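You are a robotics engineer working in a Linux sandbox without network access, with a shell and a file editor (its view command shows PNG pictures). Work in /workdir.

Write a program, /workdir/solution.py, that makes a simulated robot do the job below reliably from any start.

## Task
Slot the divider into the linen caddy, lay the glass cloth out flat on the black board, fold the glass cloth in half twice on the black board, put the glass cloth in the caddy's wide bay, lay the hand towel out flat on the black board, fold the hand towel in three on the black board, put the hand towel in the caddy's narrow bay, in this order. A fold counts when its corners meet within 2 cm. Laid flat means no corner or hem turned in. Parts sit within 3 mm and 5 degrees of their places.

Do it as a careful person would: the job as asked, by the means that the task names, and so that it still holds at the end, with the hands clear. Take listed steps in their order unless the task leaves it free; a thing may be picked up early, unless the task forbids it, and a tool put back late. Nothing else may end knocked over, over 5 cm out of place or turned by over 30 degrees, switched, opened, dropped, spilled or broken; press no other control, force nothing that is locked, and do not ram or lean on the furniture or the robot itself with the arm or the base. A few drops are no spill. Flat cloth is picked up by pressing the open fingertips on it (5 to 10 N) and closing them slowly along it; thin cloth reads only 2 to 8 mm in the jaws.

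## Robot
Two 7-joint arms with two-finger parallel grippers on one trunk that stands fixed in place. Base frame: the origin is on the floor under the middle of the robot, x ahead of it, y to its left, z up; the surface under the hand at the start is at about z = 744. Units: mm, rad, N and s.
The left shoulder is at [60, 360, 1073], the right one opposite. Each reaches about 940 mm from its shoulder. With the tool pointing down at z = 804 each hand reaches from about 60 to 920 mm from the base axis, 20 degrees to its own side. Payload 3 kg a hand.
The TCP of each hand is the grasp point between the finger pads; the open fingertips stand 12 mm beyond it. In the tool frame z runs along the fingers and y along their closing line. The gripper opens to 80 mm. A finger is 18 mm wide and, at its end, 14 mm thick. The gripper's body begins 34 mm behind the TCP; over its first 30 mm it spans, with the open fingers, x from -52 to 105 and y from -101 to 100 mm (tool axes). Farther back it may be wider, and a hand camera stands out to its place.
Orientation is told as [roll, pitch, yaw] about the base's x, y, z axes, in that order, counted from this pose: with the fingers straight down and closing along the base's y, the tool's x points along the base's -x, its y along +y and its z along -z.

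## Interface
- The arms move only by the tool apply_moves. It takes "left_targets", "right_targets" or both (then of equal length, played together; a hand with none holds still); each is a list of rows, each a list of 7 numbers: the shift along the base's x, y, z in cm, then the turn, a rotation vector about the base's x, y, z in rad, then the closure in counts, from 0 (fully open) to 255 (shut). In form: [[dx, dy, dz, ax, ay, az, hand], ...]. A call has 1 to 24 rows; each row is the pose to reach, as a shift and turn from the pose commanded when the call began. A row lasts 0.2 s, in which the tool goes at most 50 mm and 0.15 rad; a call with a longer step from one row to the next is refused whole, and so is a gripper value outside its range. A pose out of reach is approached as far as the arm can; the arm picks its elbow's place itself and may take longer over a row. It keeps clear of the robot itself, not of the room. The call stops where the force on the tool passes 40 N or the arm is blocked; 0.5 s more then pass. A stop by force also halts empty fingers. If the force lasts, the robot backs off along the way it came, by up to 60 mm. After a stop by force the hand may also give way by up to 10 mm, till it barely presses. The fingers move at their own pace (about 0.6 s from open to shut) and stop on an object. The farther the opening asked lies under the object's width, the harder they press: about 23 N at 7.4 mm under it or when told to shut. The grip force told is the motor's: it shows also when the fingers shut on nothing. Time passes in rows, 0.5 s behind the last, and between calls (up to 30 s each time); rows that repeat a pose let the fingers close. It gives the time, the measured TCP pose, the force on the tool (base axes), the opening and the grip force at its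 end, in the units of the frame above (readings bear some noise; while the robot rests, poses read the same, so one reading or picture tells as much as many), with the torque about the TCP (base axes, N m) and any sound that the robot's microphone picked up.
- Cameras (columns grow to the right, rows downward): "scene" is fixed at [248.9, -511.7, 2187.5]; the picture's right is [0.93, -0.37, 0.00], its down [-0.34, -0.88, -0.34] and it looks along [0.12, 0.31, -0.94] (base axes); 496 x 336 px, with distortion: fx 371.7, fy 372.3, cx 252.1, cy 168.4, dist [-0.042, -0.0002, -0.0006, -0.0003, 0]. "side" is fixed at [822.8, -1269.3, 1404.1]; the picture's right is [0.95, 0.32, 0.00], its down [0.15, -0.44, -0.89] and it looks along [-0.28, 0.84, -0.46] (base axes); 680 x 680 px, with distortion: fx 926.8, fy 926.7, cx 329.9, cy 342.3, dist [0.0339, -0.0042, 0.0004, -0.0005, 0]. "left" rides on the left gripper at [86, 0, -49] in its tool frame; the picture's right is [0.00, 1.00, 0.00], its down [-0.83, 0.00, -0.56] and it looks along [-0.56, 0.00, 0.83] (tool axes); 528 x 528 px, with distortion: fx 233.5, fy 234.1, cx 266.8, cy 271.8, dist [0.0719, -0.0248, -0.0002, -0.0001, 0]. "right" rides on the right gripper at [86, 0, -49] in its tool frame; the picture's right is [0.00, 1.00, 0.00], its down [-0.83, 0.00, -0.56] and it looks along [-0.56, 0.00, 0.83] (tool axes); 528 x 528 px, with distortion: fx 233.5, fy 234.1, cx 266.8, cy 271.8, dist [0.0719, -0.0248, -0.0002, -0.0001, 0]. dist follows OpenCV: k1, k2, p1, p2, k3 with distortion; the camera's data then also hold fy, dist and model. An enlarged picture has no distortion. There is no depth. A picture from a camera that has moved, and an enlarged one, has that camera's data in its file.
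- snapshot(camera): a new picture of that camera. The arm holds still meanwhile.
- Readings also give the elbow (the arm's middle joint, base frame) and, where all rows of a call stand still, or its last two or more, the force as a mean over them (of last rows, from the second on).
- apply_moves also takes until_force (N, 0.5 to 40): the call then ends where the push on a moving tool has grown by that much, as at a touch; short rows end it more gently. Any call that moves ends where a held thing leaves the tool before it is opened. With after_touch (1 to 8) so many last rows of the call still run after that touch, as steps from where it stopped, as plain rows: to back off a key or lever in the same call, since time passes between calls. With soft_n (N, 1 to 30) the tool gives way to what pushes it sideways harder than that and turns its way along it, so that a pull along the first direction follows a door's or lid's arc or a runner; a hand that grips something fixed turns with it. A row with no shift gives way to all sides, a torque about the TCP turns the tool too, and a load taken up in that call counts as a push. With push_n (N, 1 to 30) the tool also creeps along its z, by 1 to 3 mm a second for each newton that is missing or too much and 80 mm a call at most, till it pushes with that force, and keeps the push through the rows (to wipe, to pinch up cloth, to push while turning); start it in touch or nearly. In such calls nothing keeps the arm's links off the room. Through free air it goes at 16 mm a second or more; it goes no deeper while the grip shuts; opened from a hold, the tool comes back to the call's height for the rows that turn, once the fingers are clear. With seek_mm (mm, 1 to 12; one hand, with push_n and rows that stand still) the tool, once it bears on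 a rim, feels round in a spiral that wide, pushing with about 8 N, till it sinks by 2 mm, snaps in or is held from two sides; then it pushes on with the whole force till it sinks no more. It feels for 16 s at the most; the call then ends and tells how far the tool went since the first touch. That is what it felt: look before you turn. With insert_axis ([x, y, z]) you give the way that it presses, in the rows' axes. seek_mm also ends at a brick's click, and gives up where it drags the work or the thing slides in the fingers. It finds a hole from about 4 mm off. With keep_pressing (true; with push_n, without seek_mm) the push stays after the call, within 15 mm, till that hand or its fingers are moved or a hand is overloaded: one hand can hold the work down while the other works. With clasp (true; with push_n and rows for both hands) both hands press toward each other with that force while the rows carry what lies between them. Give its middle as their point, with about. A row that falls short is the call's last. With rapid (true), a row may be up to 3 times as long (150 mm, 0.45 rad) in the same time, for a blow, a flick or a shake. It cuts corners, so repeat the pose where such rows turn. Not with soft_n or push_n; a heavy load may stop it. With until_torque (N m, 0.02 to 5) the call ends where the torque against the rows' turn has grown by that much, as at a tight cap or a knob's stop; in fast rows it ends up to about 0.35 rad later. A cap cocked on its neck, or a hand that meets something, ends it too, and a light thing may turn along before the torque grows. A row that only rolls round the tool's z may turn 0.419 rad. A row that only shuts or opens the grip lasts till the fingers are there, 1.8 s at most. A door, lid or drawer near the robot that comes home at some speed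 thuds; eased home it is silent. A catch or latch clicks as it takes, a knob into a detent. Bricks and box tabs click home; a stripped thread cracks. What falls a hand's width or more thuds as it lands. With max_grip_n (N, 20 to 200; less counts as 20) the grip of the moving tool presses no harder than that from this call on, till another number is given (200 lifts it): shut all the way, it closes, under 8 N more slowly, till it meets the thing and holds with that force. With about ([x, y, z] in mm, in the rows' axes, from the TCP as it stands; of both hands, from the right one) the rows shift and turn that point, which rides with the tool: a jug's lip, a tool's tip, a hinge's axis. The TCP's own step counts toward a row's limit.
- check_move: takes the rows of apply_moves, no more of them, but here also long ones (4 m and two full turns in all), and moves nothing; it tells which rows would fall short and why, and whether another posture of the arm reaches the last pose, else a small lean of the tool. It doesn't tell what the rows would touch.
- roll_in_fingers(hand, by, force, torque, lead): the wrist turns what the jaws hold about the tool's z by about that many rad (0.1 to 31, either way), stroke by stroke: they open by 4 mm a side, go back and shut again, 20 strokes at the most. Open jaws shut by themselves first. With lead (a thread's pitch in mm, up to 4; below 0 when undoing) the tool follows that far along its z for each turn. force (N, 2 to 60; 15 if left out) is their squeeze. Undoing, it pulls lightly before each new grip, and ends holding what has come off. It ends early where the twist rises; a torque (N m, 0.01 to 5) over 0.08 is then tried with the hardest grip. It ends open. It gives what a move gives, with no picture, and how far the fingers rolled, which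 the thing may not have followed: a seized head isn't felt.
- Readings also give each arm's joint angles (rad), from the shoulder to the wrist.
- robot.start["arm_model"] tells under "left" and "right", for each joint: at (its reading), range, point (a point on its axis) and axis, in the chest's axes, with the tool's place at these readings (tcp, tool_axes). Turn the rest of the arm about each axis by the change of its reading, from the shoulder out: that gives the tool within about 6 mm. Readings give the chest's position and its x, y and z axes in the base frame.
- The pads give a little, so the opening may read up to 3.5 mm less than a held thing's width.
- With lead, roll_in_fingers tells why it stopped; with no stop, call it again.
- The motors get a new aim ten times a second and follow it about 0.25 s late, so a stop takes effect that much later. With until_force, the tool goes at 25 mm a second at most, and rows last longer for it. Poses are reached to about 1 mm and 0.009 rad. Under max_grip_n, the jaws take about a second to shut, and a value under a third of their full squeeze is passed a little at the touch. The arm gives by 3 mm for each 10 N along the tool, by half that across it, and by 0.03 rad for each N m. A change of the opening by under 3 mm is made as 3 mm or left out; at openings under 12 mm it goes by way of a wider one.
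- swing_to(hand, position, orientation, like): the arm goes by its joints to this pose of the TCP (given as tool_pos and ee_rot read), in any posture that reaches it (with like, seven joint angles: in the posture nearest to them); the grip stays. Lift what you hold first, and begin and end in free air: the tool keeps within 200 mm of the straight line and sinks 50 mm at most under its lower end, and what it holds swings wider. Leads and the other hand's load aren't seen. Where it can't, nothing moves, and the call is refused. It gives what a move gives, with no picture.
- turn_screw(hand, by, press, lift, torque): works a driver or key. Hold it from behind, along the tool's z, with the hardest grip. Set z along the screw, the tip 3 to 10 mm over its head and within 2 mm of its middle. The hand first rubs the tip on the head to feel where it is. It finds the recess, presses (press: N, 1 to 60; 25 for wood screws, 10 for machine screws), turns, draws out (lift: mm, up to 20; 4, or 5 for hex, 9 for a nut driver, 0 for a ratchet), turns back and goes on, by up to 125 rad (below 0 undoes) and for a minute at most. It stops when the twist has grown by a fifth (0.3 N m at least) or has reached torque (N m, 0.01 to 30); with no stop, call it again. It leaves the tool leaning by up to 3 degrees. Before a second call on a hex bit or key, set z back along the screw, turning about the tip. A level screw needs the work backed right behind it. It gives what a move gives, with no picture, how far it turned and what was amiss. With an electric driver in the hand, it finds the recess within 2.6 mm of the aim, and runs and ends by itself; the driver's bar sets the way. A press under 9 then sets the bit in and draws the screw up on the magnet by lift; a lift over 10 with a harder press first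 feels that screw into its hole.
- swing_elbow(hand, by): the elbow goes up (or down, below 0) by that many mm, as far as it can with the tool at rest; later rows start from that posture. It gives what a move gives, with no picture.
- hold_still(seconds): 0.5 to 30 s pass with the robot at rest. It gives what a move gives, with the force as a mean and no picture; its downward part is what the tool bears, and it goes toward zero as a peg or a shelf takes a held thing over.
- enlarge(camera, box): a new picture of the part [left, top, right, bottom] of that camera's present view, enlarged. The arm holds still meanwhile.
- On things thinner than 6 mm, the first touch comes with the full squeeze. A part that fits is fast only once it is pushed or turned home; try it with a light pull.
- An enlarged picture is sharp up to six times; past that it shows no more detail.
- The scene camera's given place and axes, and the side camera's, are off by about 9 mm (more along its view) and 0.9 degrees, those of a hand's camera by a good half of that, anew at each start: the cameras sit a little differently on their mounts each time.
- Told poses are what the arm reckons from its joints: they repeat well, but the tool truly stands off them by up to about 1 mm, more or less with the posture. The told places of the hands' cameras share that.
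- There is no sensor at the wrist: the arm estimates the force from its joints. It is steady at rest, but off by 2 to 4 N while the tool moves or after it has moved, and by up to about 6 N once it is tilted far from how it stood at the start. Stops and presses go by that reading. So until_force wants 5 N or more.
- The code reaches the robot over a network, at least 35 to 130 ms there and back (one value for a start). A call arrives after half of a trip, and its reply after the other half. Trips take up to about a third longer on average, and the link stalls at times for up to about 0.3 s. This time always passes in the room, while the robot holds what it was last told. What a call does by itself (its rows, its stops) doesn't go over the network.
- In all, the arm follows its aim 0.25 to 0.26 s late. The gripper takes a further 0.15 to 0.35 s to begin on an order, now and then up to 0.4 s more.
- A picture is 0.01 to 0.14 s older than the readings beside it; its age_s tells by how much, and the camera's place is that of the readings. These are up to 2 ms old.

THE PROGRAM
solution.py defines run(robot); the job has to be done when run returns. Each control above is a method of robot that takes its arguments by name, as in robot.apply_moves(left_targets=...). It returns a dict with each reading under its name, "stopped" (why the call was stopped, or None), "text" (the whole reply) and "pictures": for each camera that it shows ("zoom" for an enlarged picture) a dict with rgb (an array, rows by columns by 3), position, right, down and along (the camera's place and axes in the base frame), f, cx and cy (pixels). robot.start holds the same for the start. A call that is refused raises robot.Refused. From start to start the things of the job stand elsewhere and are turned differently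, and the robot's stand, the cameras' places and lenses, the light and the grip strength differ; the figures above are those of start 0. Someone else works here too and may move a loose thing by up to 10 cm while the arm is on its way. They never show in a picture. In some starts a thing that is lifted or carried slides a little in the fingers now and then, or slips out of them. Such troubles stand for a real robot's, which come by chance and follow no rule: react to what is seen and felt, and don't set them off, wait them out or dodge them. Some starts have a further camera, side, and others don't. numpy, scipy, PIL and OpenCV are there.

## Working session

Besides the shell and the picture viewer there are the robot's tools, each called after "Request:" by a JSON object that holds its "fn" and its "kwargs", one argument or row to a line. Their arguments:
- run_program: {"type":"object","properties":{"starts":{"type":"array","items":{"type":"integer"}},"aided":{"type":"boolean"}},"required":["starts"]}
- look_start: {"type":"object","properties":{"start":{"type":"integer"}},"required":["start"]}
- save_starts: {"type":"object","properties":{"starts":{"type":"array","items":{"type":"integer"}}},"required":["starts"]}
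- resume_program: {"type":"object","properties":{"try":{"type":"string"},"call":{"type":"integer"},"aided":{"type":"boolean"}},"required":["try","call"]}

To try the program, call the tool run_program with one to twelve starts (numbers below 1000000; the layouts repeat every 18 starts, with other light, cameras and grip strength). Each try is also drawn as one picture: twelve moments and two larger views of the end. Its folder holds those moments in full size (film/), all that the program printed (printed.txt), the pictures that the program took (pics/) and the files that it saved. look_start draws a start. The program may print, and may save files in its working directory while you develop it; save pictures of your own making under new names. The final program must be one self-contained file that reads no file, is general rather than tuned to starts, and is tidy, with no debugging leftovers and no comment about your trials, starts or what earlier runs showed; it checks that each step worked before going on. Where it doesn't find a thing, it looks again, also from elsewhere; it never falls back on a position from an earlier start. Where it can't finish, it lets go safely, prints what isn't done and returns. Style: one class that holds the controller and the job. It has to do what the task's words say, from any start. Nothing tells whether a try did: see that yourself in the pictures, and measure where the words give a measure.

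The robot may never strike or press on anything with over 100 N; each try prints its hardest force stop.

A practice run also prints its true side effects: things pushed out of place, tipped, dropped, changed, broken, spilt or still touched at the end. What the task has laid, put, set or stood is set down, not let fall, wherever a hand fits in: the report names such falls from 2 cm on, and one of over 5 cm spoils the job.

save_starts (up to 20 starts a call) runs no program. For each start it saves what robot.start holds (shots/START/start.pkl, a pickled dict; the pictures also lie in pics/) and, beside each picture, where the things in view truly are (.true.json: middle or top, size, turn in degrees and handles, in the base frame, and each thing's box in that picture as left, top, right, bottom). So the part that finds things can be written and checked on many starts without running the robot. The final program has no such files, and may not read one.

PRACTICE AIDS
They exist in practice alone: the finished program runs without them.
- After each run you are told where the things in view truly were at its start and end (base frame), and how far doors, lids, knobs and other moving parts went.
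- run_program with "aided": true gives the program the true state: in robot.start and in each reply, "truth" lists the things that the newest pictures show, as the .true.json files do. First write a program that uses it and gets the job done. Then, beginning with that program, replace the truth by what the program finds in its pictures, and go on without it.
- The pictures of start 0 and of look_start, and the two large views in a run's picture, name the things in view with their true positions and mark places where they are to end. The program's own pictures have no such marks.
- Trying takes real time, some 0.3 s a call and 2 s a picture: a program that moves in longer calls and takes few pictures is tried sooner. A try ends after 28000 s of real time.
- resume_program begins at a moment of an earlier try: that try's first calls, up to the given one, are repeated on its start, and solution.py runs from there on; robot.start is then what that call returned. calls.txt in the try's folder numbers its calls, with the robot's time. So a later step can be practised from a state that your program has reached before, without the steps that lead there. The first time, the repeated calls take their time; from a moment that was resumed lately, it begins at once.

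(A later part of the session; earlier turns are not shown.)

```bash
cd /workdir && cat src/c_motion.py src/d_look.py
```

```text
class LinenJob:
    """The controller and the job."""

    def __init__(self, robot):
        self.robot = robot
        self.state = robot.start
        chest = np.array(robot.start["chest position"])
        self.shoulder = {h: chest + robot.start["arm_model"][h]["point"][0] for h in HANDS}
        self.opening = {h: 80.0 for h in HANDS}
        self.sunk = {h: 0.0 for h in HANDS}
        self.mount = {h: np.zeros(6) for h in HANDS}
        self.tint = {}
        self.table = self.board = self.caddy = self.slot = self.heap = None

    # ------------------------------------------------------------------ arm geometry

    def tcp(self, hand):
        return np.array(self.state[hand + "_tool_pos"], float)

    def axes(self, hand):
        return Rotation.from_euler("xyz", self.state[hand + "_ee_rot"]).as_matrix() @ TOOL_DOWN

    def width(self, hand):
        return float(self.state[hand + "_width"])

    def force(self, hand):
        return np.array(self.state[hand + "_force"], float)

    def bearing(self, hand, at):
        return angle_of(np.asarray(at)[:2] - self.shoulder[hand][:2])

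    def pose(self, hand):
        """The present pose, with the yaw counted within the wrist's range."""
        at, axes = self.tcp(hand), self.axes(hand)
        cross = np.cross(-UP, axes[:, 2])
        lean = unit(cross) * np.arctan2(np.linalg.norm(cross), -axes[2, 2])
        yaw = angle_of((turn(-lean) @ axes @ TOOL_DOWN)[:, 0])
        middle = self.bearing(hand, at) + SIDE[hand] * np.mean(YAW_RANGE)
        return Pose(at, middle + wrap(yaw - middle), self.opening[hand], lean)

    def yaws(self, hand, at, yaw, period=np.pi):
        """Those of the equivalent yaws that the wrist can take at a place."""
        bearing = self.bearing(hand, at)
        options = bearing + wrap(yaw - bearing, period) + period * np.arange(-2, 3)
        return [y for y in options if YAW_RANGE[0] <= SIDE[hand] * (y - bearing) <= YAW_RANGE[1]]

    def needed_lean(self, hand, at):
        """The least outward lean of the fingers with which a place is reached; None if there is none."""
        offset = np.asarray(at) - self.shoulder[hand]
        tilt = np.linspace(-0.7, 1.3, 401)
        out = np.hypot(*offset[:2]) - HAND_LENGTH * np.sin(tilt) - WRIST_OFFSET * np.cos(tilt)
        up = offset[2] + HAND_LENGTH * np.cos(tilt) - WRIST_OFFSET * np.sin(tilt)
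        span = np.hypot(out, up)
        fits = tilt[(span <= WRIST_FAR) & (span >= WRIST_NEAR) & (out >= WRIST_OUT)]
        return float(fits[np.argmin(np.abs(fits))]) if len(fits) else None

    def lean_for(self, hand, at):
        tilt = self.needed_lean(hand, at)
        if tilt is None:
            raise Trouble("a place is out of the %s hand's reach" % hand)
        return lean_toward(heading(self.bearing(hand, at)) * tilt)

    def wrist(self, hand, at, along):
        """Where the wrist is, from the shoulder, with the TCP at a place and the fingers along a direction."""
        offset = at - HAND_LENGTH * along - self.shoulder[hand]
        return offset - WRIST_OFFSET * unit(offset - (offset @ along) * along)

    def reaches(self, hand, pose):
        wrist = self.wrist(hand, pose.at, tool_axes(pose.yaw, pose.lean)[:, 2])
        twist = SIDE[hand] * (pose.yaw - self.bearing(hand, pose.at))
        return (WRIST_NEAR <= np.linalg.norm(wrist) <= WRIST_FAR and np.hypot(*wrist[:2]) >= WRIST_OUT
                and YAW_RANGE[0] <= twist <= YAW_RANGE[1])

    def clears(self, pose):
        """Whether gripper and camera keep off the table and the caddy in a pose."""
        under = pose.at + UNDERSIDE @ tool_axes(pose.yaw, pose.lean).T
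        return bool(np.all(under[:, 2] > np.where(self.caddy.outside(under) < 6, RIM_Z + 1.5, BOARD_Z + 9)))

    def fitted(self, hand, point, yaw, lean, axis):
        """The pose with the fingertips at a point that leans about an axis no further than it must; or None."""
        for tilt in np.outer(np.arange(33) * 0.04, (1, -1)).ravel()[1:]:
            leaning = lean + tilt * axis
            pose = Pose(point - FINGERTIP * tool_axes(yaw, leaning)[:, 2], yaw, None, leaning)
            if self.reaches(hand, pose) and self.clears(pose):
                return pose
        return None

    def stance(self, points, yaws, dips=None, lean=0.0):
        """Poses that bring the fingertips of one hand or both to points; None if there are none.

        Hands that come close lean apart. With dips, a hand leans by these along its closing line and by no more.
        """
        for splay in np.arange(5) * 0.08:
            poses = {}
            for hand, point in points.items():
                wish = lean + lean_toward(splay * unit(points.get(OTHER[hand], point) - point))
                axis = lean_toward(heading(yaws[hand] if dips else self.bearing(hand, point)))
                poses[hand] = self.fitted(hand, point, yaws[hand], (wish @ axis) * axis + dips[hand] if dips else wish, axis)
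                if poses[hand] is None:
                    return None
            if len(poses) == 1 or self.arm_gap(poses) > ARM_GAP:
                return poses
        return None

    def arm_spheres(self, hand, pose):
        """Spheres (x, y, z, radius) that cover forearm, wrist, gripper and camera in a pose."""
        lean = self.lean_for(hand, pose.at) if pose.lean is None else pose.lean
        axes, shoulder = tool_axes(pose.yaw, lean), self.shoulder[hand]
        wrist = self.wrist(hand, pose.at, axes[:, 2])
        span, ahead = np.linalg.norm(wrist), unit(wrist)
        foot = (UPPER_ARM ** 2 - FOREARM ** 2 + span ** 2) / (2 * span)
        elbow = foot * ahead + np.sqrt(max(UPPER_ARM ** 2 - foot ** 2, 0)) * unit(UP - ahead[2] * ahead)
        plate = at_height(unit(normal_of(ahead)), 0.0)
        links = [[*(shoulder + wrist + t * (elbow - wrist) + aside * plate), radius]
                 for t, aside, radius in ((0, 0, 58), (0, 80, 50), (0.17, 75, 48), (0.35, 55, 48), (0.45, 0, 60),
                                          (0.63, 0, 65), (0.8, 0, 80), (1, 0, 100))]
        return np.vstack([links, np.c_[pose.at + HAND_SPHERES[:, :3] @ axes.T, HAND_SPHERES[:, 3]]])

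    def arm_gap(self, poses):
        """The clearance between the two arms in these poses."""
        a, b = (self.arm_spheres(hand, poses[hand]) for hand in HANDS)
        return float((np.linalg.norm(a[:, None, :3] - b[None, :, :3], axis=2) - a[:, None, 3] - b[None, :, 3]).min())

    # ------------------------------------------------------------------ moving

    def apply(self, rows, **options):
        """Play rows of (TCP, tool axes, opening) for one hand or both."""
        for hand, poses in rows.items():
            axes = self.axes(hand)
            origin = self.tcp(hand) + self.sunk[hand] * axes[:, 2]
            options[hand + "_targets"] = [
                [*((at - origin) / 10).tolist(), *turn_between(axes, aim).tolist(), int(round(255 * (1 - gap / 80)))]
                for at, aim, gap in poses]
        self.state = self.robot.apply_moves(**options)
        for hand, poses in rows.items():
            self.opening[hand] = poses[-1][2]
            self.sunk[hand] = 0.0 if self.state["stopped"] else GIVE * options.get("push_n", 0.0)
        return self.state["stopped"]

    def leg(self, hand, start, end, count):
        """Rows that lead from one pose to the next."""
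        rest = start.lean - self.lean_for(hand, start.at) if end.lean is None else None
        rows = []
        for t in np.arange(count + 1) / count:
            at = start.at + t * (end.at - start.at)
            if end.lean is None:
                lean = self.lean_for(hand, at) + (1 - t) * rest
            else:
                lean = start.lean + t * (end.lean - start.lean)
            rows.append((at, tool_axes(start.yaw + t * (end.yaw - start.yaw), lean), end.opening))
        return rows, end._replace(lean=lean)

    def move(self, stages, pace=44.0, **options):
        """Lead hands through stages of {hand: pose}, at so many mm a row. Returns why it stopped, if it did."""
        rapid = pace > 46
        turn_pace = 0.36 if rapid else 0.135
        now = {hand: self.pose(hand) for hand in stages[0]}
        rows = {hand: [] for hand in now}
        for stage in stages:
            goals = {hand: Pose(now[hand].at if goal.at is None else np.asarray(goal.at, float),
                                now[hand].yaw if goal.yaw is None else goal.yaw,
                                now[hand].opening if goal.opening is None else goal.opening, goal.lean)
                     for hand, goal in stage.items()}
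            count = max(1, *(int(np.ceil(np.linalg.norm(goals[h].at - now[h].at) / pace)) for h in now))
            while True:
                legs = {hand: self.leg(hand, now[hand], goals[hand], count) for hand in now}
                widest = max(np.linalg.norm(turn_between(a[1], b[1]))
                             for part, _ in legs.values() for a, b in zip(part, part[1:]))
                if widest <= turn_pace:
                    break
                count = max(count + 1, int(count * widest / turn_pace))
            for hand, (part, now[hand]) in legs.items():
                rows[hand] += part[1:]
        if rapid:
            options["rapid"] = True
        for first in range(0, len(rows[next(iter(now))]), 24):
            part = {hand: rows[hand][first:first + 24] for hand in now}
            stopped = self.apply(part, **options)
            if stopped:
                return stopped
            if any(np.linalg.norm(self.tcp(hand) - part[hand][-1][0]) > 12 for hand in now):
                return "fell short"
        return None

    def go(self, stages, pace=44.0):
        """A move that has to arrive."""
        stopped = self.move(stages, pace)
        if stopped:
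            raise Trouble("a move ended early: %s" % stopped)

    def grip(self, hands, openings, **options):
        """Work the fingers where the hands stand."""
        return self.apply({hand: [(self.tcp(hand) + self.sunk[hand] * self.axes(hand)[:, 2], self.axes(hand), gap)
                                  for gap in openings] for hand in hands}, **options)

    def rest_pose(self, hand):
        at = at_height(self.shoulder[hand][:2] + 400 * heading(0.75 * SIDE[hand]), 1080)
        return Pose(at, 0.0, 80.0, np.zeros(3))

    def camera_pose(self, hand, eye, yaw, tilt):
        """The pose that puts a hand's camera at a place, the fingers tilted back under it by an angle."""
        lean = lean_toward(-heading(yaw) * tilt)
        return Pose(eye - tool_axes(yaw, lean) @ CAMERA_MOUNT, yaw, 80.0, lean)

    def route_gap(self, stages):
        """The least clearance between the arms on the way through pairs of poses."""
        return min(self.arm_gap({h: Pose(*(p + t * (q - p) for p, q in zip(a[h], b[h]))) for h in HANDS})
                   for a, b in zip(stages, stages[1:]) for t in np.linspace(0, 1, 10))

    def travel(self, goals):
        """Take empty hands to poses by way of free air; a hand without one is parked. Returns why it stopped, if it did."""
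        def shifted(poses, apart):
            across = at_height(unit((poses["left"].at - poses["right"].at)[:2]), 0.0)
            moved = {}
            for hand, pose in poses.items():
                pose = pose._replace(at=at_height(pose.at, max(pose.at[2], TRAVEL_Z)))
                aside = pose._replace(at=pose.at + SIDE[hand] * apart * across)
                moved[hand] = aside if self.reaches(hand, aside) else pose
            return moved

        def parked(hand, pose):
            rest = self.rest_pose(hand)
            return rest._replace(yaw=self.bearing(hand, rest.at) + pose.yaw - self.bearing(hand, pose.at))

        goals = {hand: goals.get(hand) or self.rest_pose(hand) for hand in HANDS}
        now = {hand: self.pose(hand) for hand in HANDS}
        first, last, out, back = shifted(now, 0), shifted(goals, 0), shifted(now, 90), shifted(goals, 90)
        detours = [[], [back], [out], [out, back]] + [[{**first, h: back[h]}, back] for h in HANDS]
        detours.append([out] + [{h: parked(h, poses[h]) for h in HANDS} for poses in (now, goals)] + [back])
        wanted = min(50, self.arm_gap(first) - 3, self.arm_gap(last) - 3)
        detour = next((d for d in detours if self.route_gap([first, *d, last]) > wanted), detours[-1])
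        stages = [first] * int(min(p.at[2] for p in now.values()) < TRAVEL_Z - 30) + detour + [last]
        stages += [goals] * int(min(p.at[2] for p in goals.values()) < TRAVEL_Z)
        return self.move(stages, 100.0)

    def untwist(self):
        """Bring back up an elbow that has swung aside, as the clearance between the arms counts on that."""
        for hand in HANDS:
            pose, angles = self.pose(hand), self.state[hand + "_joint angles"]
            ahead = unit(self.wrist(hand, pose.at, self.axes(hand)[:, 2])[:2])
            elbow = self.state[hand + "_elbow"] - self.shoulder[hand]
            if abs(elbow[:2] @ normal_of(ahead)) > 110 or abs(angles[2]) > 1.0:
                base = -SIDE[hand] * angle_of(ahead)
                like = [base, np.arctan2(elbow[:2] @ ahead, elbow[2]) - 0.255, 0.0, angles[3], 0.0, angles[5],
                        base + SIDE[hand] * pose.yaw]
                self.log("untwist", hand, elbow[:2] @ normal_of(ahead), angles)
                try:
                    self.state = self.robot.swing_to(hand=hand, position=pose.at.tolist(), like=[float(a) for a in like],
                                                     orientation=list(self.state[hand + "_ee_rot"]))
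                except self.robot.Refused:
                    continue
                self.log("untwisted", self.state[hand + "_joint angles"])

    # ------------------------------------------------------------------ looking

    def picture(self, camera):
        """A new view, its colours scaled so that the board is neutral and the table's green reads 100."""
        view = View(self.robot.snapshot(camera=camera)["pictures"][camera], self.mount.get(camera), self.tint.get(camera, 1.0))
        if self.tint:
            rgb = view.rgb
            top = is_green(cv2.blur(rgb, (5, 5))) & prism_mask(view, self.table, TABLE_Z, TABLE_Z)
            if top.sum() > 200:
                view.gain = view.gain * 100 / np.percentile(rgb[top][:, 1], 60)
        return view

    def enlarged(self, camera, view, points, z, margin):
        """A closer view of the part of a view that holds these points."""
        pixels = np.vstack([view.pixels(points + margin * heading(a), z) for a in np.arange(8) * np.pi / 4])
        box = np.concatenate([np.clip(pixels.min(axis=0), 0, view.size), np.clip(pixels.max(axis=0), 0, view.size)])
        reply = self.robot.enlarge(camera=camera, box=[int(v) for v in box])
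        return View(reply["pictures"]["zoom"], self.mount.get(camera), view.gain)

    def view_pose(self, hand, target, height, twists=(0.0, 0.5, -0.5)):
        """A pose from which a hand's camera looks down on a place, and how far it has to stand off."""
        bearing = self.bearing(hand, target)
        for back in (0, -40, 40, -80, 80, -120, 120, -160, 160, 200, 240, 280, 320, 360, 400, 450, 500, 600):
            for tilt in (0.35, 0.2, 0.05):
                for yaw in bearing - SIDE[hand] * np.array(twists):
                    eye = target - heading(yaw) * height * np.tan(0.37 - tilt) - heading(bearing) * back
                    aside = back * np.cos(yaw - bearing) / height
                    pose = self.camera_pose(hand, at_height(eye, BOARD_Z + height), yaw, tilt - 0.8 * np.arctan(aside))
                    if self.reaches(hand, pose):
                        return pose, float(np.linalg.norm(eye - target))
        raise Trouble("no view of a place from the %s hand" % hand)

    def look(self, hand, target, height, twists=(0.0, 0.5, -0.5)):
        self.travel({hand: self.view_pose(hand, target, height, twists)[0]})
        return self.picture(hand)

    def overview(self):
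        self.travel({})
        return self.picture("scene")

    def find_workplace(self):
        """Find table, board and caddy, and true up the hand cameras on the board's edges."""
        scene = self.overview()
        self.table, rough, self.caddy = survey(scene)
        for hand, place in (("right", (550, -350)), ("right", (550, -650)), ("left", (550, 100))):
            if rough is None or self.caddy is None:
                table, board, caddy = survey(self.look(hand, np.array(place), 560))
                self.table, rough, self.caddy = self.table or table, rough or board, self.caddy or caddy
        if rough is None or self.caddy is None:
            raise Trouble("the board or the caddy isn't seen")
        shots = [(hand, self.robot.start["pictures"][hand]) for hand in HANDS]
        for hand, offset, height, twist in (("left", (0, 0), 430, 0.0), ("left", (-170, 170), 230, 1.2),
                                            ("left", (60, 190), 260, -1.0), ("right", (0, 0), 430, 0.0),
                                            ("right", (-170, 130), 220, 1.4), ("right", (170, -170), 220, 2.4),
                                            ("right", (170, -170), 220, -1.2)):
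            shots.append((hand, self.look(hand, rough.world(offset), height, (twist,)).picture))
        self.tint = {hand: tint_of([View(p, self.mount[hand]) for h, p in shots if h == hand], rough) for hand in HANDS}
        self.tint["scene"] = tint_of([scene], rough)
        self.board, self.mount, misfit = calibrate(shots, rough, self.mount, self.tint)
        self.log("calibrated", self.board, misfit, self.tint)
        if misfit > 1:
            raise Trouble("the board's edges aren't seen clearly")
        shift = self.board.corners()[2] - rough.corners()[2]
        self.table = self.table._replace(middle=self.table.middle + shift, yaw=self.board.yaw)
        self.caddy = self.squared(self.caddy._replace(middle=self.caddy.middle + shift))

    @staticmethod
    def squared(caddy):
        """A rough footprint of the caddy with its true size, the first side along the slot."""
        return caddy.facing(caddy.yaw + np.pi / 2 * np.argmin(caddy.size))._replace(size=CADDY_SIZE)

    def level(self, xy, margin=0.0):
        """The height of what lies under the highest of some points."""
        return BOARD_Z if np.min(self.board.outside(xy)) < margin else TABLE_Z

    def hand_for(self, xy):
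        return min(HANDS, key=lambda hand: np.linalg.norm(xy - self.shoulder[hand][:2]))

    def above(self, hand, frame, z, yaw=None):
        """The pose over a thing's middle with the jaws across its first side, as near to a yaw as can be."""
        yaw = self.bearing(hand, frame.middle) - 0.5 * SIDE[hand] if yaw is None else yaw
        at = at_height(frame.middle, z)
        return Pose(at, min(self.yaws(hand, at, frame.yaw), key=lambda y: abs(y - yaw)), 80.0, self.lean_for(hand, at))

    def look_along(self, hand, frame):
        """A view from over a thing's first axis that shows both its ends."""
        pose = self.above(hand, frame, RIM_Z + 270)
        at = pose.at - at_height(50 * heading(pose.yaw), 0.0)
        self.travel({hand: pose._replace(at=at, lean=self.lean_for(hand, at))})
        return self.picture(hand)

    def find_caddy(self):
        """Measure the caddy from straight above; returns the view."""
        for attempt in range(5):
            view = self.look_along(self.hand_for(self.caddy.middle), self.caddy)
            caddy, support = fit_box(view, self.caddy, (110.0, 40.0, 10.0, 4.0), CADDY_LOOKS)
            self.log("caddy", caddy, support.tolist())
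            moved = np.linalg.norm(caddy.middle - self.caddy.middle)
            if support.max(axis=1).min() >= 10:
                self.caddy = caddy
                if moved < 25 and (support.min() >= 6 or attempt > 1):
                    return view
            else:
                self.caddy = self.squared(survey(self.overview())[2] or self.caddy)
        raise Trouble("the caddy isn't seen clearly")

    def find_cloth(self, cloth, near=None, height=470.0):
        """The cloth's outline, seen from above by a hand; it is sought near a place first, then everywhere."""
        places = [near, None] + [self.table.world((x, y)) for y in (450, 0, -450) for x in (-120, 120)]
        for place in places[near is None:]:
            if place is None:
                rough = Outline.find(self.overview(), cloth, self.table, self.caddy)
                if rough is None:
                    continue
                place = rough.middle
            for rise in (0.0, 50.0, 90.0):
                hand = min(HANDS, key=lambda h: self.view_pose(h, place, height + rise)[1]
                           + 0.05 * np.linalg.norm(place - self.shoulder[h][:2]))
                view = self.look(hand, place, height + rise)
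                outline = Outline.find(view, cloth, self.table, self.caddy)
                other = Outline.find(view, HAND_TOWEL, self.table, self.caddy) if cloth is GLASS_CLOTH else None
                if other and (other.whole or self.heap is None):
                    self.heap = Frame.around(other.points)
                if outline is None:
                    break
                place = Frame.around(outline.points).middle
                if outline.whole:
                    close = self.enlarged(hand, view, outline.points, BOARD_Z, 25.0)
                    self.untwist()
                    return Outline.find(close, cloth, self.table, self.caddy) or outline
        raise Trouble("the %s isn't seen" % cloth.name)
```

```bash
cd /workdir && cat src/e_pinch.py src/g_fold.py src/h_stow.py
```

```text
    # ------------------------------------------------------------------ pinching cloth

    def surface(self, nip):
        """The height of what lies under the higher of the two fingers."""
        return self.level(nip.fingers(), 9.0)

    def nips(self, cloth, outline, tip, toward=None):
        """The ways to pinch a tip of the cloth; toward is where the other hand will hold it."""
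        inward = unit(tip.edges[0] + tip.edges[1])
        nips = []
        if tip.square > 0.4:
            for along, across in (tip.edges, tip.edges[::-1]):
                nips.append(Nip.at_edge(tip.at + HEM_INSET * along, across, cloth.bite, cloth.layer)._replace(cost=tip.misses))
        for skew in (0.0, 0.4, -0.4, 0.8, -0.8):
            closing = heading(angle_of(inward) + np.pi / 2 + skew)
            cost = 0.5 * abs(skew) + 1.3 * (tip.square > 0.4)
            for depth in (32.0, 24.0):
                low, high = outline.span(tip.at + depth * inward, closing)
                if high - low < 68:
                    at = tip.at + depth * inward + (low + high) / 2 * closing
                    nips.append(Nip(at, closing, min(high - low + 24, 80.0), 0.0, cost + 0.5 * tip.misses, True))
                    break
            if high - low > 50:
                nips.append(Nip(tip.at + 36 * inward, closing, 54.0, 0.0, cost + 0.3))
        for nip in nips:
            crowded = self.heap is not None and self.heap.outside(nip.fingers()).min() < 8
            yield nip._replace(cost=nip.cost + 2.0 * crowded + (0.0 if toward is None else 0.9 * abs(nip.closing @ toward) ** 2))

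    def pinch_stances(self, nips, thickness):
        """Every set of poses in which the hands can make these nips, each with how awkward it is."""
        points = {h: at_height(nip.at, self.surface(nip) + thickness) for h, nip in nips.items()}
        dips = {h: lean_toward(nip.dip * nip.closing) for h, nip in nips.items()}
        for yaws in product(*(self.yaws(h, nip.at, angle_of(nip.closing) - np.pi / 2) for h, nip in nips.items())):
            poses = self.stance(points, dict(zip(nips, yaws)), dips)
            if poses:
                yield sum(nips[h].cost + 2 * np.linalg.norm(poses[h].lean - dips[h]) for h in nips), poses

    def holds(self, hand):
        return self.opening[hand] == 0 and self.width(hand) > 0.45

    @staticmethod
    def over(nips, poses, height):
        """The poses with the open fingertips a height over their nips."""
        return {h: p._replace(at=p.at + (height + 9 * np.linalg.norm(p.lean)) * UP, opening=nips[h].opening)
                for h, p in poses.items()}

    def press(self, nips, poses, slack, then=()):
        """Press the open fingertips down, from slack mm over the poses on; then go through some openings."""
        self.move([self.over(nips, poses, slack + 12), self.over(nips, poses, slack)], 30.0)
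        self.apply({h: [(self.tcp(h), self.axes(h), gap) for gap in [nips[h].opening] * int(3 + slack / 3) + list(then)]
                    for h in poses}, push_n=PINCH_PUSH)

    def pinch(self, nips, poses, slack, lift):
        """Press the open fingertips down, close them along the cloth and lift.

        Returns whether every hand holds; if not, all have let go again.
        """
        if any(nip.astride for nip in nips.values()):
            self.press(nips, poses, slack)
            self.apply({h: [(self.tcp(h) + (0.4 if nip.astride else -self.sunk[h]) * UP, self.axes(h), gap)
                            for gap in (nip.opening, 0.0, 0.0)] for h, nip in nips.items()})
        else:
            self.press(nips, poses, slack, [0.0, 0.0])
        if max(map(self.width, poses)) > 25:
            self.grip(poses, [0.0])
        self.log("pinched", [(h, nips[h].dip > 0, fingertips(self.pose(h))[2] - self.surface(nips[h]), self.width(h), self.state[h + "_finger_force"], self.force(h)[2]) for h in poses])
        self.move([self.shifted(poses, lift)])
        self.log("lifted", [self.width(h) for h in poses])
        if all(map(self.holds, poses)):
            return True
        if any(map(self.holds, poses)):
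            self.move([{h: self.pose(h)._replace(at=poses[h].at + at_height(-8 * nips[h].closing * (nips[h].dip > 0), 6))
                        for h in poses}])
        self.let_go(poses)
        return False

    def shifted(self, hands, shift):
        """The stage in which hands have moved on by a shift without turning."""
        return {h: self.pose(h)._replace(at=self.tcp(h) + shift) for h in hands}

    def let_go(self, hands, away=(0.0, 0.0), opening=60.0):
        """Open the fingers and draw them off the cloth; a leaning hand rises as they part."""
        rise = max(abs(self.axes(h)[2, 1]) for h in hands) * opening / 2
        if rise > 3:
            self.grip(hands, [max(map(self.width, hands)) + 14])
            self.move([self.shifted(hands, at_height(0.5 * np.asarray(away), rise))])
        self.grip(hands, [opening])
        self.move([self.shifted(hands, at_height(away, height)) for height in (28, 110)])

    def lay_hem(self, hands, way, stroke=33.0):
        """Let go of a hem that stands upright on its foot under the hands, and tip it over forward."""
        def stages(*steps):
            return [self.stance({h: fingertips(pose) + at_height(ahead * way, up) for h, pose in start.items()},
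                                {h: pose.yaw for h, pose in start.items()}) or self.shifted(hands, 0.0) for ahead, up in steps]

        start = {h: self.pose(h) for h in hands}
        self.move(stages((12, -4)), 12.0)
        self.dbg("tilted")
        self.grip(hands, [max(map(self.width, hands)) + 16])
        self.dbg("opened")
        self.move(stages((stroke, -0.38 * stroke)), 12.0)
        self.dbg("stroked")
        self.move([self.shifted(hands, height * UP) for height in (28, 110)])

    def slide(self, start, goal, thickness):
        """Press on folded cloth and slide it from one footprint to another."""
        swing, options = wrap(goal.yaw - start.yaw), []
        for hand, closing in product(HANDS, start.axes):
            nips = {hand: Nip(start.middle, closing, 70.0)}
            for cost, poses in self.pinch_stances(nips, thickness):
                end = self.stance({hand: at_height(goal.middle, fingertips(poses[hand])[2])}, {hand: poses[hand].yaw + swing},
                                  {hand: np.zeros(3)})
                if end:
                    options.append((cost + 2 * np.linalg.norm(end[hand].lean) + 0.05 * abs(end[hand].yaw), hand, nips, poses, end))
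        if not options:
            raise Trouble("the cloth lies out of reach")
        _, hand, nips, poses, end = min(options, key=lambda option: option[0])
        if not self.travel(self.over(nips, poses, 70)):
            self.press(nips, poses, 7.0)
            sunk = (poses[hand].at - self.tcp(hand))[2] + self.sunk[hand]
            self.move([{hand: end[hand]._replace(at=end[hand].at - sunk * UP)}], 20.0, push_n=PINCH_PUSH - 1)
            self.log("slid", fingertips(self.pose(hand)), self.force(hand))
            self.move([self.shifted([hand], 100 * UP)])

    # ------------------------------------------------------------------ folding

    def arch_stages(self, arch):
        """The stages over the fold, halfway down, just short of the goals, and on them; None for one out of reach."""
        for back, up, tilt in ((0.95 * arch.rise, 0.92 * arch.rise, arch.peek), (0.45 * arch.rise, 0.6 * arch.rise, arch.peek),
                               (14.0, 14.0, arch.peek), (0.0, 0.0, 0.0)):
            points = {h: goal + at_height(-back * arch.way, up) for h, goal in arch.goals.items()}
            yield self.stance(points, arch.yaws, lean=lean_toward(tilt * arch.way))

    def plan_fold(self, cloth, corners, side, short_of, layers, pulls):
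        """How to fold one side of a cloth over to short_of mm before the opposite side; None if it can't be done.

        As reach may call for, the lifted cloth is first pulled back by one of some distances.
        """
        ends = np.roll(corners, -side, axis=0)
        way = unit(ends[2] + ends[3] - ends[0] - ends[1])
        length = (ends[2] + ends[3] - ends[0] - ends[1]) @ way / 2
        rise = (length - short_of) / 2 - HEM_LIP
        z = BOARD_Z + (2 * layers - 1) * cloth.layer + HEM_FOOT
        margin = max(self.board.outside(corners).max(), -12)
        best = None
        for order in ((0, 1), (1, 0)):
            moving, fixed = ({h: ends[k if held else 3 - k] for h, k in zip(HANDS, order)} for held in (True, False))
            across = unit(moving["left"] - moving["right"])
            if abs(wrap(angle_of(across) - 1.25)) > 1.7:
                continue
            nips = {h: Nip.at_edge(moving[h] - SIDE[h] * (HEM_INSET + 6 * (layers - 1)) * across, unit(fixed[h] - moving[h]),
                                   cloth.bite + 6 * (layers - 1), layers * cloth.layer) for h in HANDS}
            offsets = {h: (nips[h].at - moving[h]) @ normal_of(way) * normal_of(way) - (short_of + HEM_LIP + 4 + 14 * (layers - 1)) * way
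                       for h in HANDS}
            for (cost, poses), pull in product(self.pinch_stances(nips, layers * cloth.layer), pulls):
                yaws = {h: poses[h].yaw for h in HANDS}
                cost += pull / 200 + 0.1 * sum(SIDE[h] * heading(yaws[h]) @ across for h in HANDS)
                far = {h: fixed[h] - max(PINCH_DRAW, pull) * way for h in HANDS}
                after = Frame.around([at - back * way for at in far.values() for back in (0, (length + short_of) / 2)], angle_of(way))
                if best and cost > best.cost or pull and self.board.outside(after.corners()).max() > margin:
                    continue
                arch = Arch({h: at_height(far[h] + offsets[h], z) for h in HANDS}, way, rise, yaws, 0.3 * (short_of > 0))
                beyond = self.stance({h: arch.goals[h] + at_height(45 * way, -12.0) for h in HANDS}, yaws)
                ahead = 0.45 * rise - pull / 1.2 if pull else 0.7 * rise
                lift = beyond and self.stance({h: at_height(nips[h].at + ahead * way, z + 0.85 * rise) for h in HANDS}, yaws)
                if lift and all(self.arch_stages(arch)):
                    cost += 2 * sum(np.linalg.norm(pose.lean) for pose in beyond.values())
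                    if best is None or cost < best.cost:
                        best = Fold(cost, moving, nips, poses, lift, arch, far, after)
        return best

    def plan_second_fold(self, cloth, corners, step=25.0):
        """The best second fold; the corners are those of a Frame whose first side runs the way of the first fold."""
        sides, layers = ((0, 2), 2) if cloth is GLASS_CLOTH else ((1,), 1)
        plans = [self.plan_fold(cloth, corners, side, 0.0, layers, np.arange(0, 301, step)) for side in sides]
        return min(filter(None, plans), key=lambda plan: plan.cost, default=None)

    def plan_first_fold(self, cloth, corners):
        """The best fold across a flat cloth's length that a second one can follow; None if there is none."""
        short_of = 0.0 if cloth is GLASS_CLOTH else cloth.long / 3
        options = []
        for side, pull in product(np.argsort(side_lengths(corners))[:2], np.arange(0, 201, 50.0)):
            first = self.plan_fold(cloth, corners, side, short_of, 1, [pull])
            if first is None or any(cost < first.cost + 0.4 for cost, _ in options):
                continue
            seconds = [self.plan_second_fold(cloth, first.after.corners() + slip * first.arch.way, 50.0) for slip in (0, 25)]
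            self.log("first fold?", side, pull, first and first.cost, *[second and second.cost for second in seconds])
            if seconds[0]:
                options.append((first.cost + (seconds[1].cost if seconds[1] else seconds[0].cost + 3), first))
        return min(options, key=lambda option: option[0])[1] if options else None

    def corner_shift(self, hand, cloth, expected, way, across):
        """How far from where it is expected a hand's camera sees a corner, ahead and to the left; nan if unseen."""
        view = self.picture(hand)
        view.last_row = 0.3
        return corner_seen(view, cloth, self.board, expected, np.array([way, SIDE[hand] * across])) * (1, SIDE[hand])

    def fold(self, cloth, plan, height, wary):
        """Carry two corners over, steering by the two that stay, which lie at a height.

        False if it hasn't taken them up; if wary, it doesn't try unless it sees them where they were.
        """
        arch, way = plan.arch, plan.arch.way
        across = normal_of(way) * np.sign(normal_of(way) @ (plan.far["left"] - plan.far["right"]))
        offsets = {h: at_height(plan.far[h], BOARD_Z + height) - arch.goals[h] for h in HANDS}
        if self.travel(self.over(plan.nips, plan.poses, 70)):
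            return False
        seen = np.array([self.corner_shift(h, cloth, at_height(plan.near[h], BOARD_Z + cloth.layer), -way, across) for h in HANDS])
        self.dbg("fold hover", seen=seen.tolist(), nips={h: tuple(n) for h, n in plan.nips.items()})
        if wary and has_moved(seen) or not self.pinch(plan.nips, plan.poses, 4.0, at_height(8 * way, 25)):
            return False
        stages = list(self.arch_stages(arch))
        for look in range(4):
            self.move(stages[1:3] if look else [plan.lift, stages[0]], 24.0)
            seen = np.array([self.corner_shift(h, cloth, arch.goals[h] + offsets[h], way, across) for h in HANDS])
            self.dbg("fold top", seen=seen.tolist(), far={h: arch.goals[h] + offsets[h] for h in HANDS}, way=way, across=across)
            ahead, aside = np.nan_to_num(np.where(np.isnan(seen), seen[::-1], seen)).T
            arch = arch._replace(goals={h: arch.goals[h] + at_height(ahead[k] * way + aside.mean() * across, 0.0)
                                        for k, h in enumerate(HANDS)})
            stages = [new or old for new, old in zip(self.arch_stages(arch), stages)]
            if look and ahead.max() < 10:
                break
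        self.move(stages[3:], 15.0)
        self.dbg("fold down", at=[fingertips(self.pose(h)) for h in HANDS], way=way, w=[self.width(h) for h in HANDS])
        self.lay_hem(HANDS, way)
        return True

    def measure(self, cloth, frame):
        """The outline and the corners of a folded cloth that lies about a footprint."""
        outline = self.find_cloth(cloth, frame.middle, 380.0)
        corners, blunt = outline.corners(frame.yaw)
        self.dbg("look", outline=outline.points, cloth=cloth.name, sides=side_lengths(corners), blunt=blunt, corners=corners.round().tolist())
        return outline, corners

    def folded_corners(self, cloth, plan, bulge):
        """The corners of the cloth after a fold, once its size shows that the fold's corners have met."""
        corners = self.measure(cloth, plan.after)[1]
        sides = side_lengths(corners)
        misses = np.hypot(2 * (sides[::2] - plan.after.size[0] - bulge), max(sides[1] - plan.after.size[1], 0))
        self.log("misses", misses, plan.after.size, sides)
        if misses.max() > self.leeway or sides[1::2].min() < plan.after.size[1] - 25:
            raise Trouble("a fold of the %s is %.0f mm off" % (cloth.name, misses.max()))
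        return corners

    def fold_again(self, cloth, first):
        """Make the second fold.

        Returns the packet, its first side leading to an end that has only hems, and the side on which it opens.
        """
        for attempt in range(7):
            corners = self.folded_corners(cloth, first, 0.6 * cloth.layer)
            plan = self.plan_second_fold(cloth, corners) if self.board.outside(corners).max() < 0 else None
            if plan is None:
                self.slide(Frame.through(corners), first.after, 2 * cloth.layer)
            elif self.fold(cloth, plan, 2.5 * cloth.layer, attempt < 3):
                packet = Frame.through(self.folded_corners(cloth, plan, 1.5 * cloth.layer))
                packet = packet.facing(first.after.yaw + np.pi / 2 * (cloth is HAND_TOWEL))
                return packet, np.sign(packet.axes[1] @ plan.arch.way)
        raise Trouble("the %s can't be taken up for its second fold" % cloth.name)

    # ------------------------------------------------------------------ stowing

    def bay(self, cloth):
        """The floor of the wide bay for the glass cloth, of the narrow one for the towel."""
        side = np.sign(self.slot) * (-1 if cloth is GLASS_CLOTH else 1)
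        inner = CADDY_SIZE / 2 - CADDY_WALL
        near, far = self.slot + side * DIVIDER_SIZE[1] / 2, side * inner[1]
        return Frame(self.caddy.world((0, (near + far) / 2)), self.caddy.yaw, np.array([2 * inner[0], abs(far - near)]))

    def laying_stages(self, hand, cloth, length, way, yaw):
        """The stages that lay a hanging packet along its bay, in about a direction; None if they are out of reach."""
        bay = self.bay(cloth).facing(angle_of(way))
        yaw, drop = yaw + wrap(bay.yaw - angle_of(way)), length - 12
        end = min(length / 2 - HEM_LIP - 8, bay.size[0] / 2 - 63)
        foot = max(end + HEM_LIP - length - 10, 15 - bay.size[0] / 2)
        low = cloth.layers * cloth.layer / 2 + HEM_FOOT
        path = (foot, drop + 80), (foot, drop + 8), (foot + 55, drop - 25), (end - 20, low + 23), (end, low)
        stages = [self.stance({hand: at_height(bay.world((x, 0)), CADDY_FLOOR_Z + z)}, {hand: yaw}) for x, z in path]
        return stages if all(stages) else None

    def plan_carry(self, cloth, packet, side, thickness):
        """How to take a folded cloth by an end that has only hems and lay it in its bay; None if it can't be done.

        The camera is kept on the side on which the glass cloth opens, where a layer that stays behind would show.
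        """
        hand, length, options = self.hand_for(self.caddy.middle), packet.size[0], []
        for held in [packet] + [packet.facing(packet.yaw + np.pi)] * (cloth is HAND_TOWEL):
            nips = {hand: Nip.at_edge(held.world((length / 2, 0)), -held.axes[0], cloth.bite + 2, thickness, 21.0)}
            for cost, poses in self.pinch_stances(nips, thickness / 2):
                if cloth is GLASS_CLOTH and side * held.axes[1] @ heading(poses[hand].yaw) < 0:
                    continue
                up = [self.stance({hand: at_height(held.world((x, 0)), z)}, {hand: poses[hand].yaw}) for x, z in
                      ((length / 2 - 34, BOARD_Z + 22), (length / 2 - 70, BOARD_Z + 112), (-0.25 * length, RIM_Z + length + 20))]
                for way, laps in product(np.outer((1, -1), self.caddy.axes[0]), (-1, 0, 1)):
                    swing = wrap(angle_of(way) - held.yaw) + 2 * np.pi * laps
                    down = abs(swing) < 4 and all(up) and self.laying_stages(hand, cloth, length, way, poses[hand].yaw + swing)
                    if down:
                        leans = sum(np.linalg.norm(stage[hand].lean) for stage in up + down + down[-1:] * 3)
                        options.append(Carry(cost + 0.15 * abs(swing) + leans / 2, held, nips, poses, up, way, poses[hand].yaw + swing))
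        return min(options, key=lambda plan: plan.cost, default=None)

    def take_packet(self, cloth, plan, wary):
        """Pinch a packet's end and lift it; False, with the packet lying as before, unless every layer has come up."""
        (hand,), packet = plan.nips, plan.packet
        (out, left), z = packet.axes, BOARD_Z + cloth.layers * cloth.layer / 2
        if self.travel(self.over(plan.nips, plan.poses, 110)):
            return False
        view = self.picture(hand)
        seen = np.array([corner_seen(view, cloth, self.board, at_height(at, z), np.array([out, side * left]))
                         for at, side in zip(packet.corners()[1:3], (-1, 1))])
        self.dbg("pair", seen=seen.tolist(), nips={h: tuple(n) for h, n in plan.nips.items()})
        if wary and has_moved(seen) or not self.pinch(plan.nips, plan.poses, 7.0, at_height(-22 * out, 48)):
            return False
        lines = np.outer(np.arange(-packet.size[1] / 2, packet.size[1] / 2), left)
        lying = hem_seen(self.picture(hand), cloth, self.board, at_height(packet.world((packet.size[0] / 2 + 20, 0)), BOARD_Z), out, lines, 22.0)
        self.dbg("peeled", lying=len(lying), w=self.width(hand))
        if self.holds(hand) and len(lying) < 20:
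            return True
        self.move(plan.up[:1], 20.0)
        self.lay_hem([hand], out)
        return False

    def lay_packet(self, cloth, plan):
        """Carry the packet over its bay, follow the caddy if that has been moved, and lay the packet down."""
        (hand,), length = plan.nips, plan.packet.size[0]
        stages = self.laying_stages(hand, cloth, length, plan.way, plan.yaw)
        self.move(plan.up[1:], 30.0)
        for _ in range(3):
            self.move(stages[:1], 30.0)
            if not self.holds(hand):
                raise Trouble("the %s has slipped" % cloth.name)
            view = self.picture(hand)
            caddy, support = fit_box(view, self.caddy, (110.0, 40.0, 10.0, 4.0), CADDY_LOOKS)
            self.dbg("carry", w=self.width(hand), shift=caddy.middle - self.caddy.middle, support=support.tolist())
            if support.max(axis=1).min() < 8 or np.abs(caddy.corners() - self.caddy.corners()).max() < 9:
                break
            self.caddy = caddy
            stages = self.laying_stages(hand, cloth, length, plan.way, plan.yaw) or stages
        self.go(stages[1:], 20.0)
        self.dbg("carry", w=self.width(hand))
        self.lay_hem([hand], plan.way, 24.0)

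    def check_stowed(self, cloth, packet):
        """Make sure that the packet lies within its bay and has kept its shape."""
        self.find_caddy()
        bay = self.bay(cloth)
        outline = Outline.find(self.look_along(self.hand_for(bay.middle), bay), cloth, self.table, self.caddy)
        self.dbg("stowed", over=outline and bay.outside(outline.points).max(), size=outline and Frame.around(outline.points, bay.yaw).size, was=packet.size, area=outline and outline.area / packet.size.prod())
        if outline is None or bay.outside(outline.points).max() > 16 or not 0.85 < outline.area / packet.size.prod() < 1.2:
            raise Trouble("the %s doesn't lie folded in its bay" % cloth.name)

    def bring_within_reach(self, cloth, packet, side):
        """Slide a packet toward the caddy, and turn it as little as will let it be carried."""
        middle, thickness = self.board.world(np.clip(self.board.local(self.caddy.middle), (0, -70), 70)), cloth.layers * cloth.layer
        goals = (Frame(middle, packet.yaw + swing, packet.size) for swing in sorted(np.arange(-4, 5) * 0.4, key=abs))
        goal = next((g for g in goals if all(self.plan_carry(cloth, g._replace(yaw=g.yaw + play), side, thickness)
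                                             for play in (-0.12, 0.12))), None)
        if goal is None:
            raise Trouble("the caddy stands out of reach")
        self.slide(packet, goal, thickness / 2)
        return goal

    def stow(self, cloth, packet, side):
        """Put a folded cloth into its bay; how thick its end is taken to be changes from one try to the next."""
        size = packet.size
        self.find_caddy()
        for attempt, loft in enumerate((1.2, 1.1, 1.3, 1.0) * 3):
            packet = Frame.through(self.measure(cloth, packet)[1])
            if np.abs(packet.size - size).max() > 18:
                raise Trouble("the %s has come apart" % cloth.name)
            plan = self.plan_carry(cloth, packet, side, loft * cloth.layers * cloth.layer)
            if plan is None or self.board.outside(packet.corners()).max() > -5:
                packet = self.bring_within_reach(cloth, packet, side)
            elif self.take_packet(cloth, plan, attempt % 3 < 2):
                self.lay_packet(cloth, plan)
                return self.check_stowed(cloth, packet)
        raise Trouble("the folded %s can't be taken up whole" % cloth.name)
```

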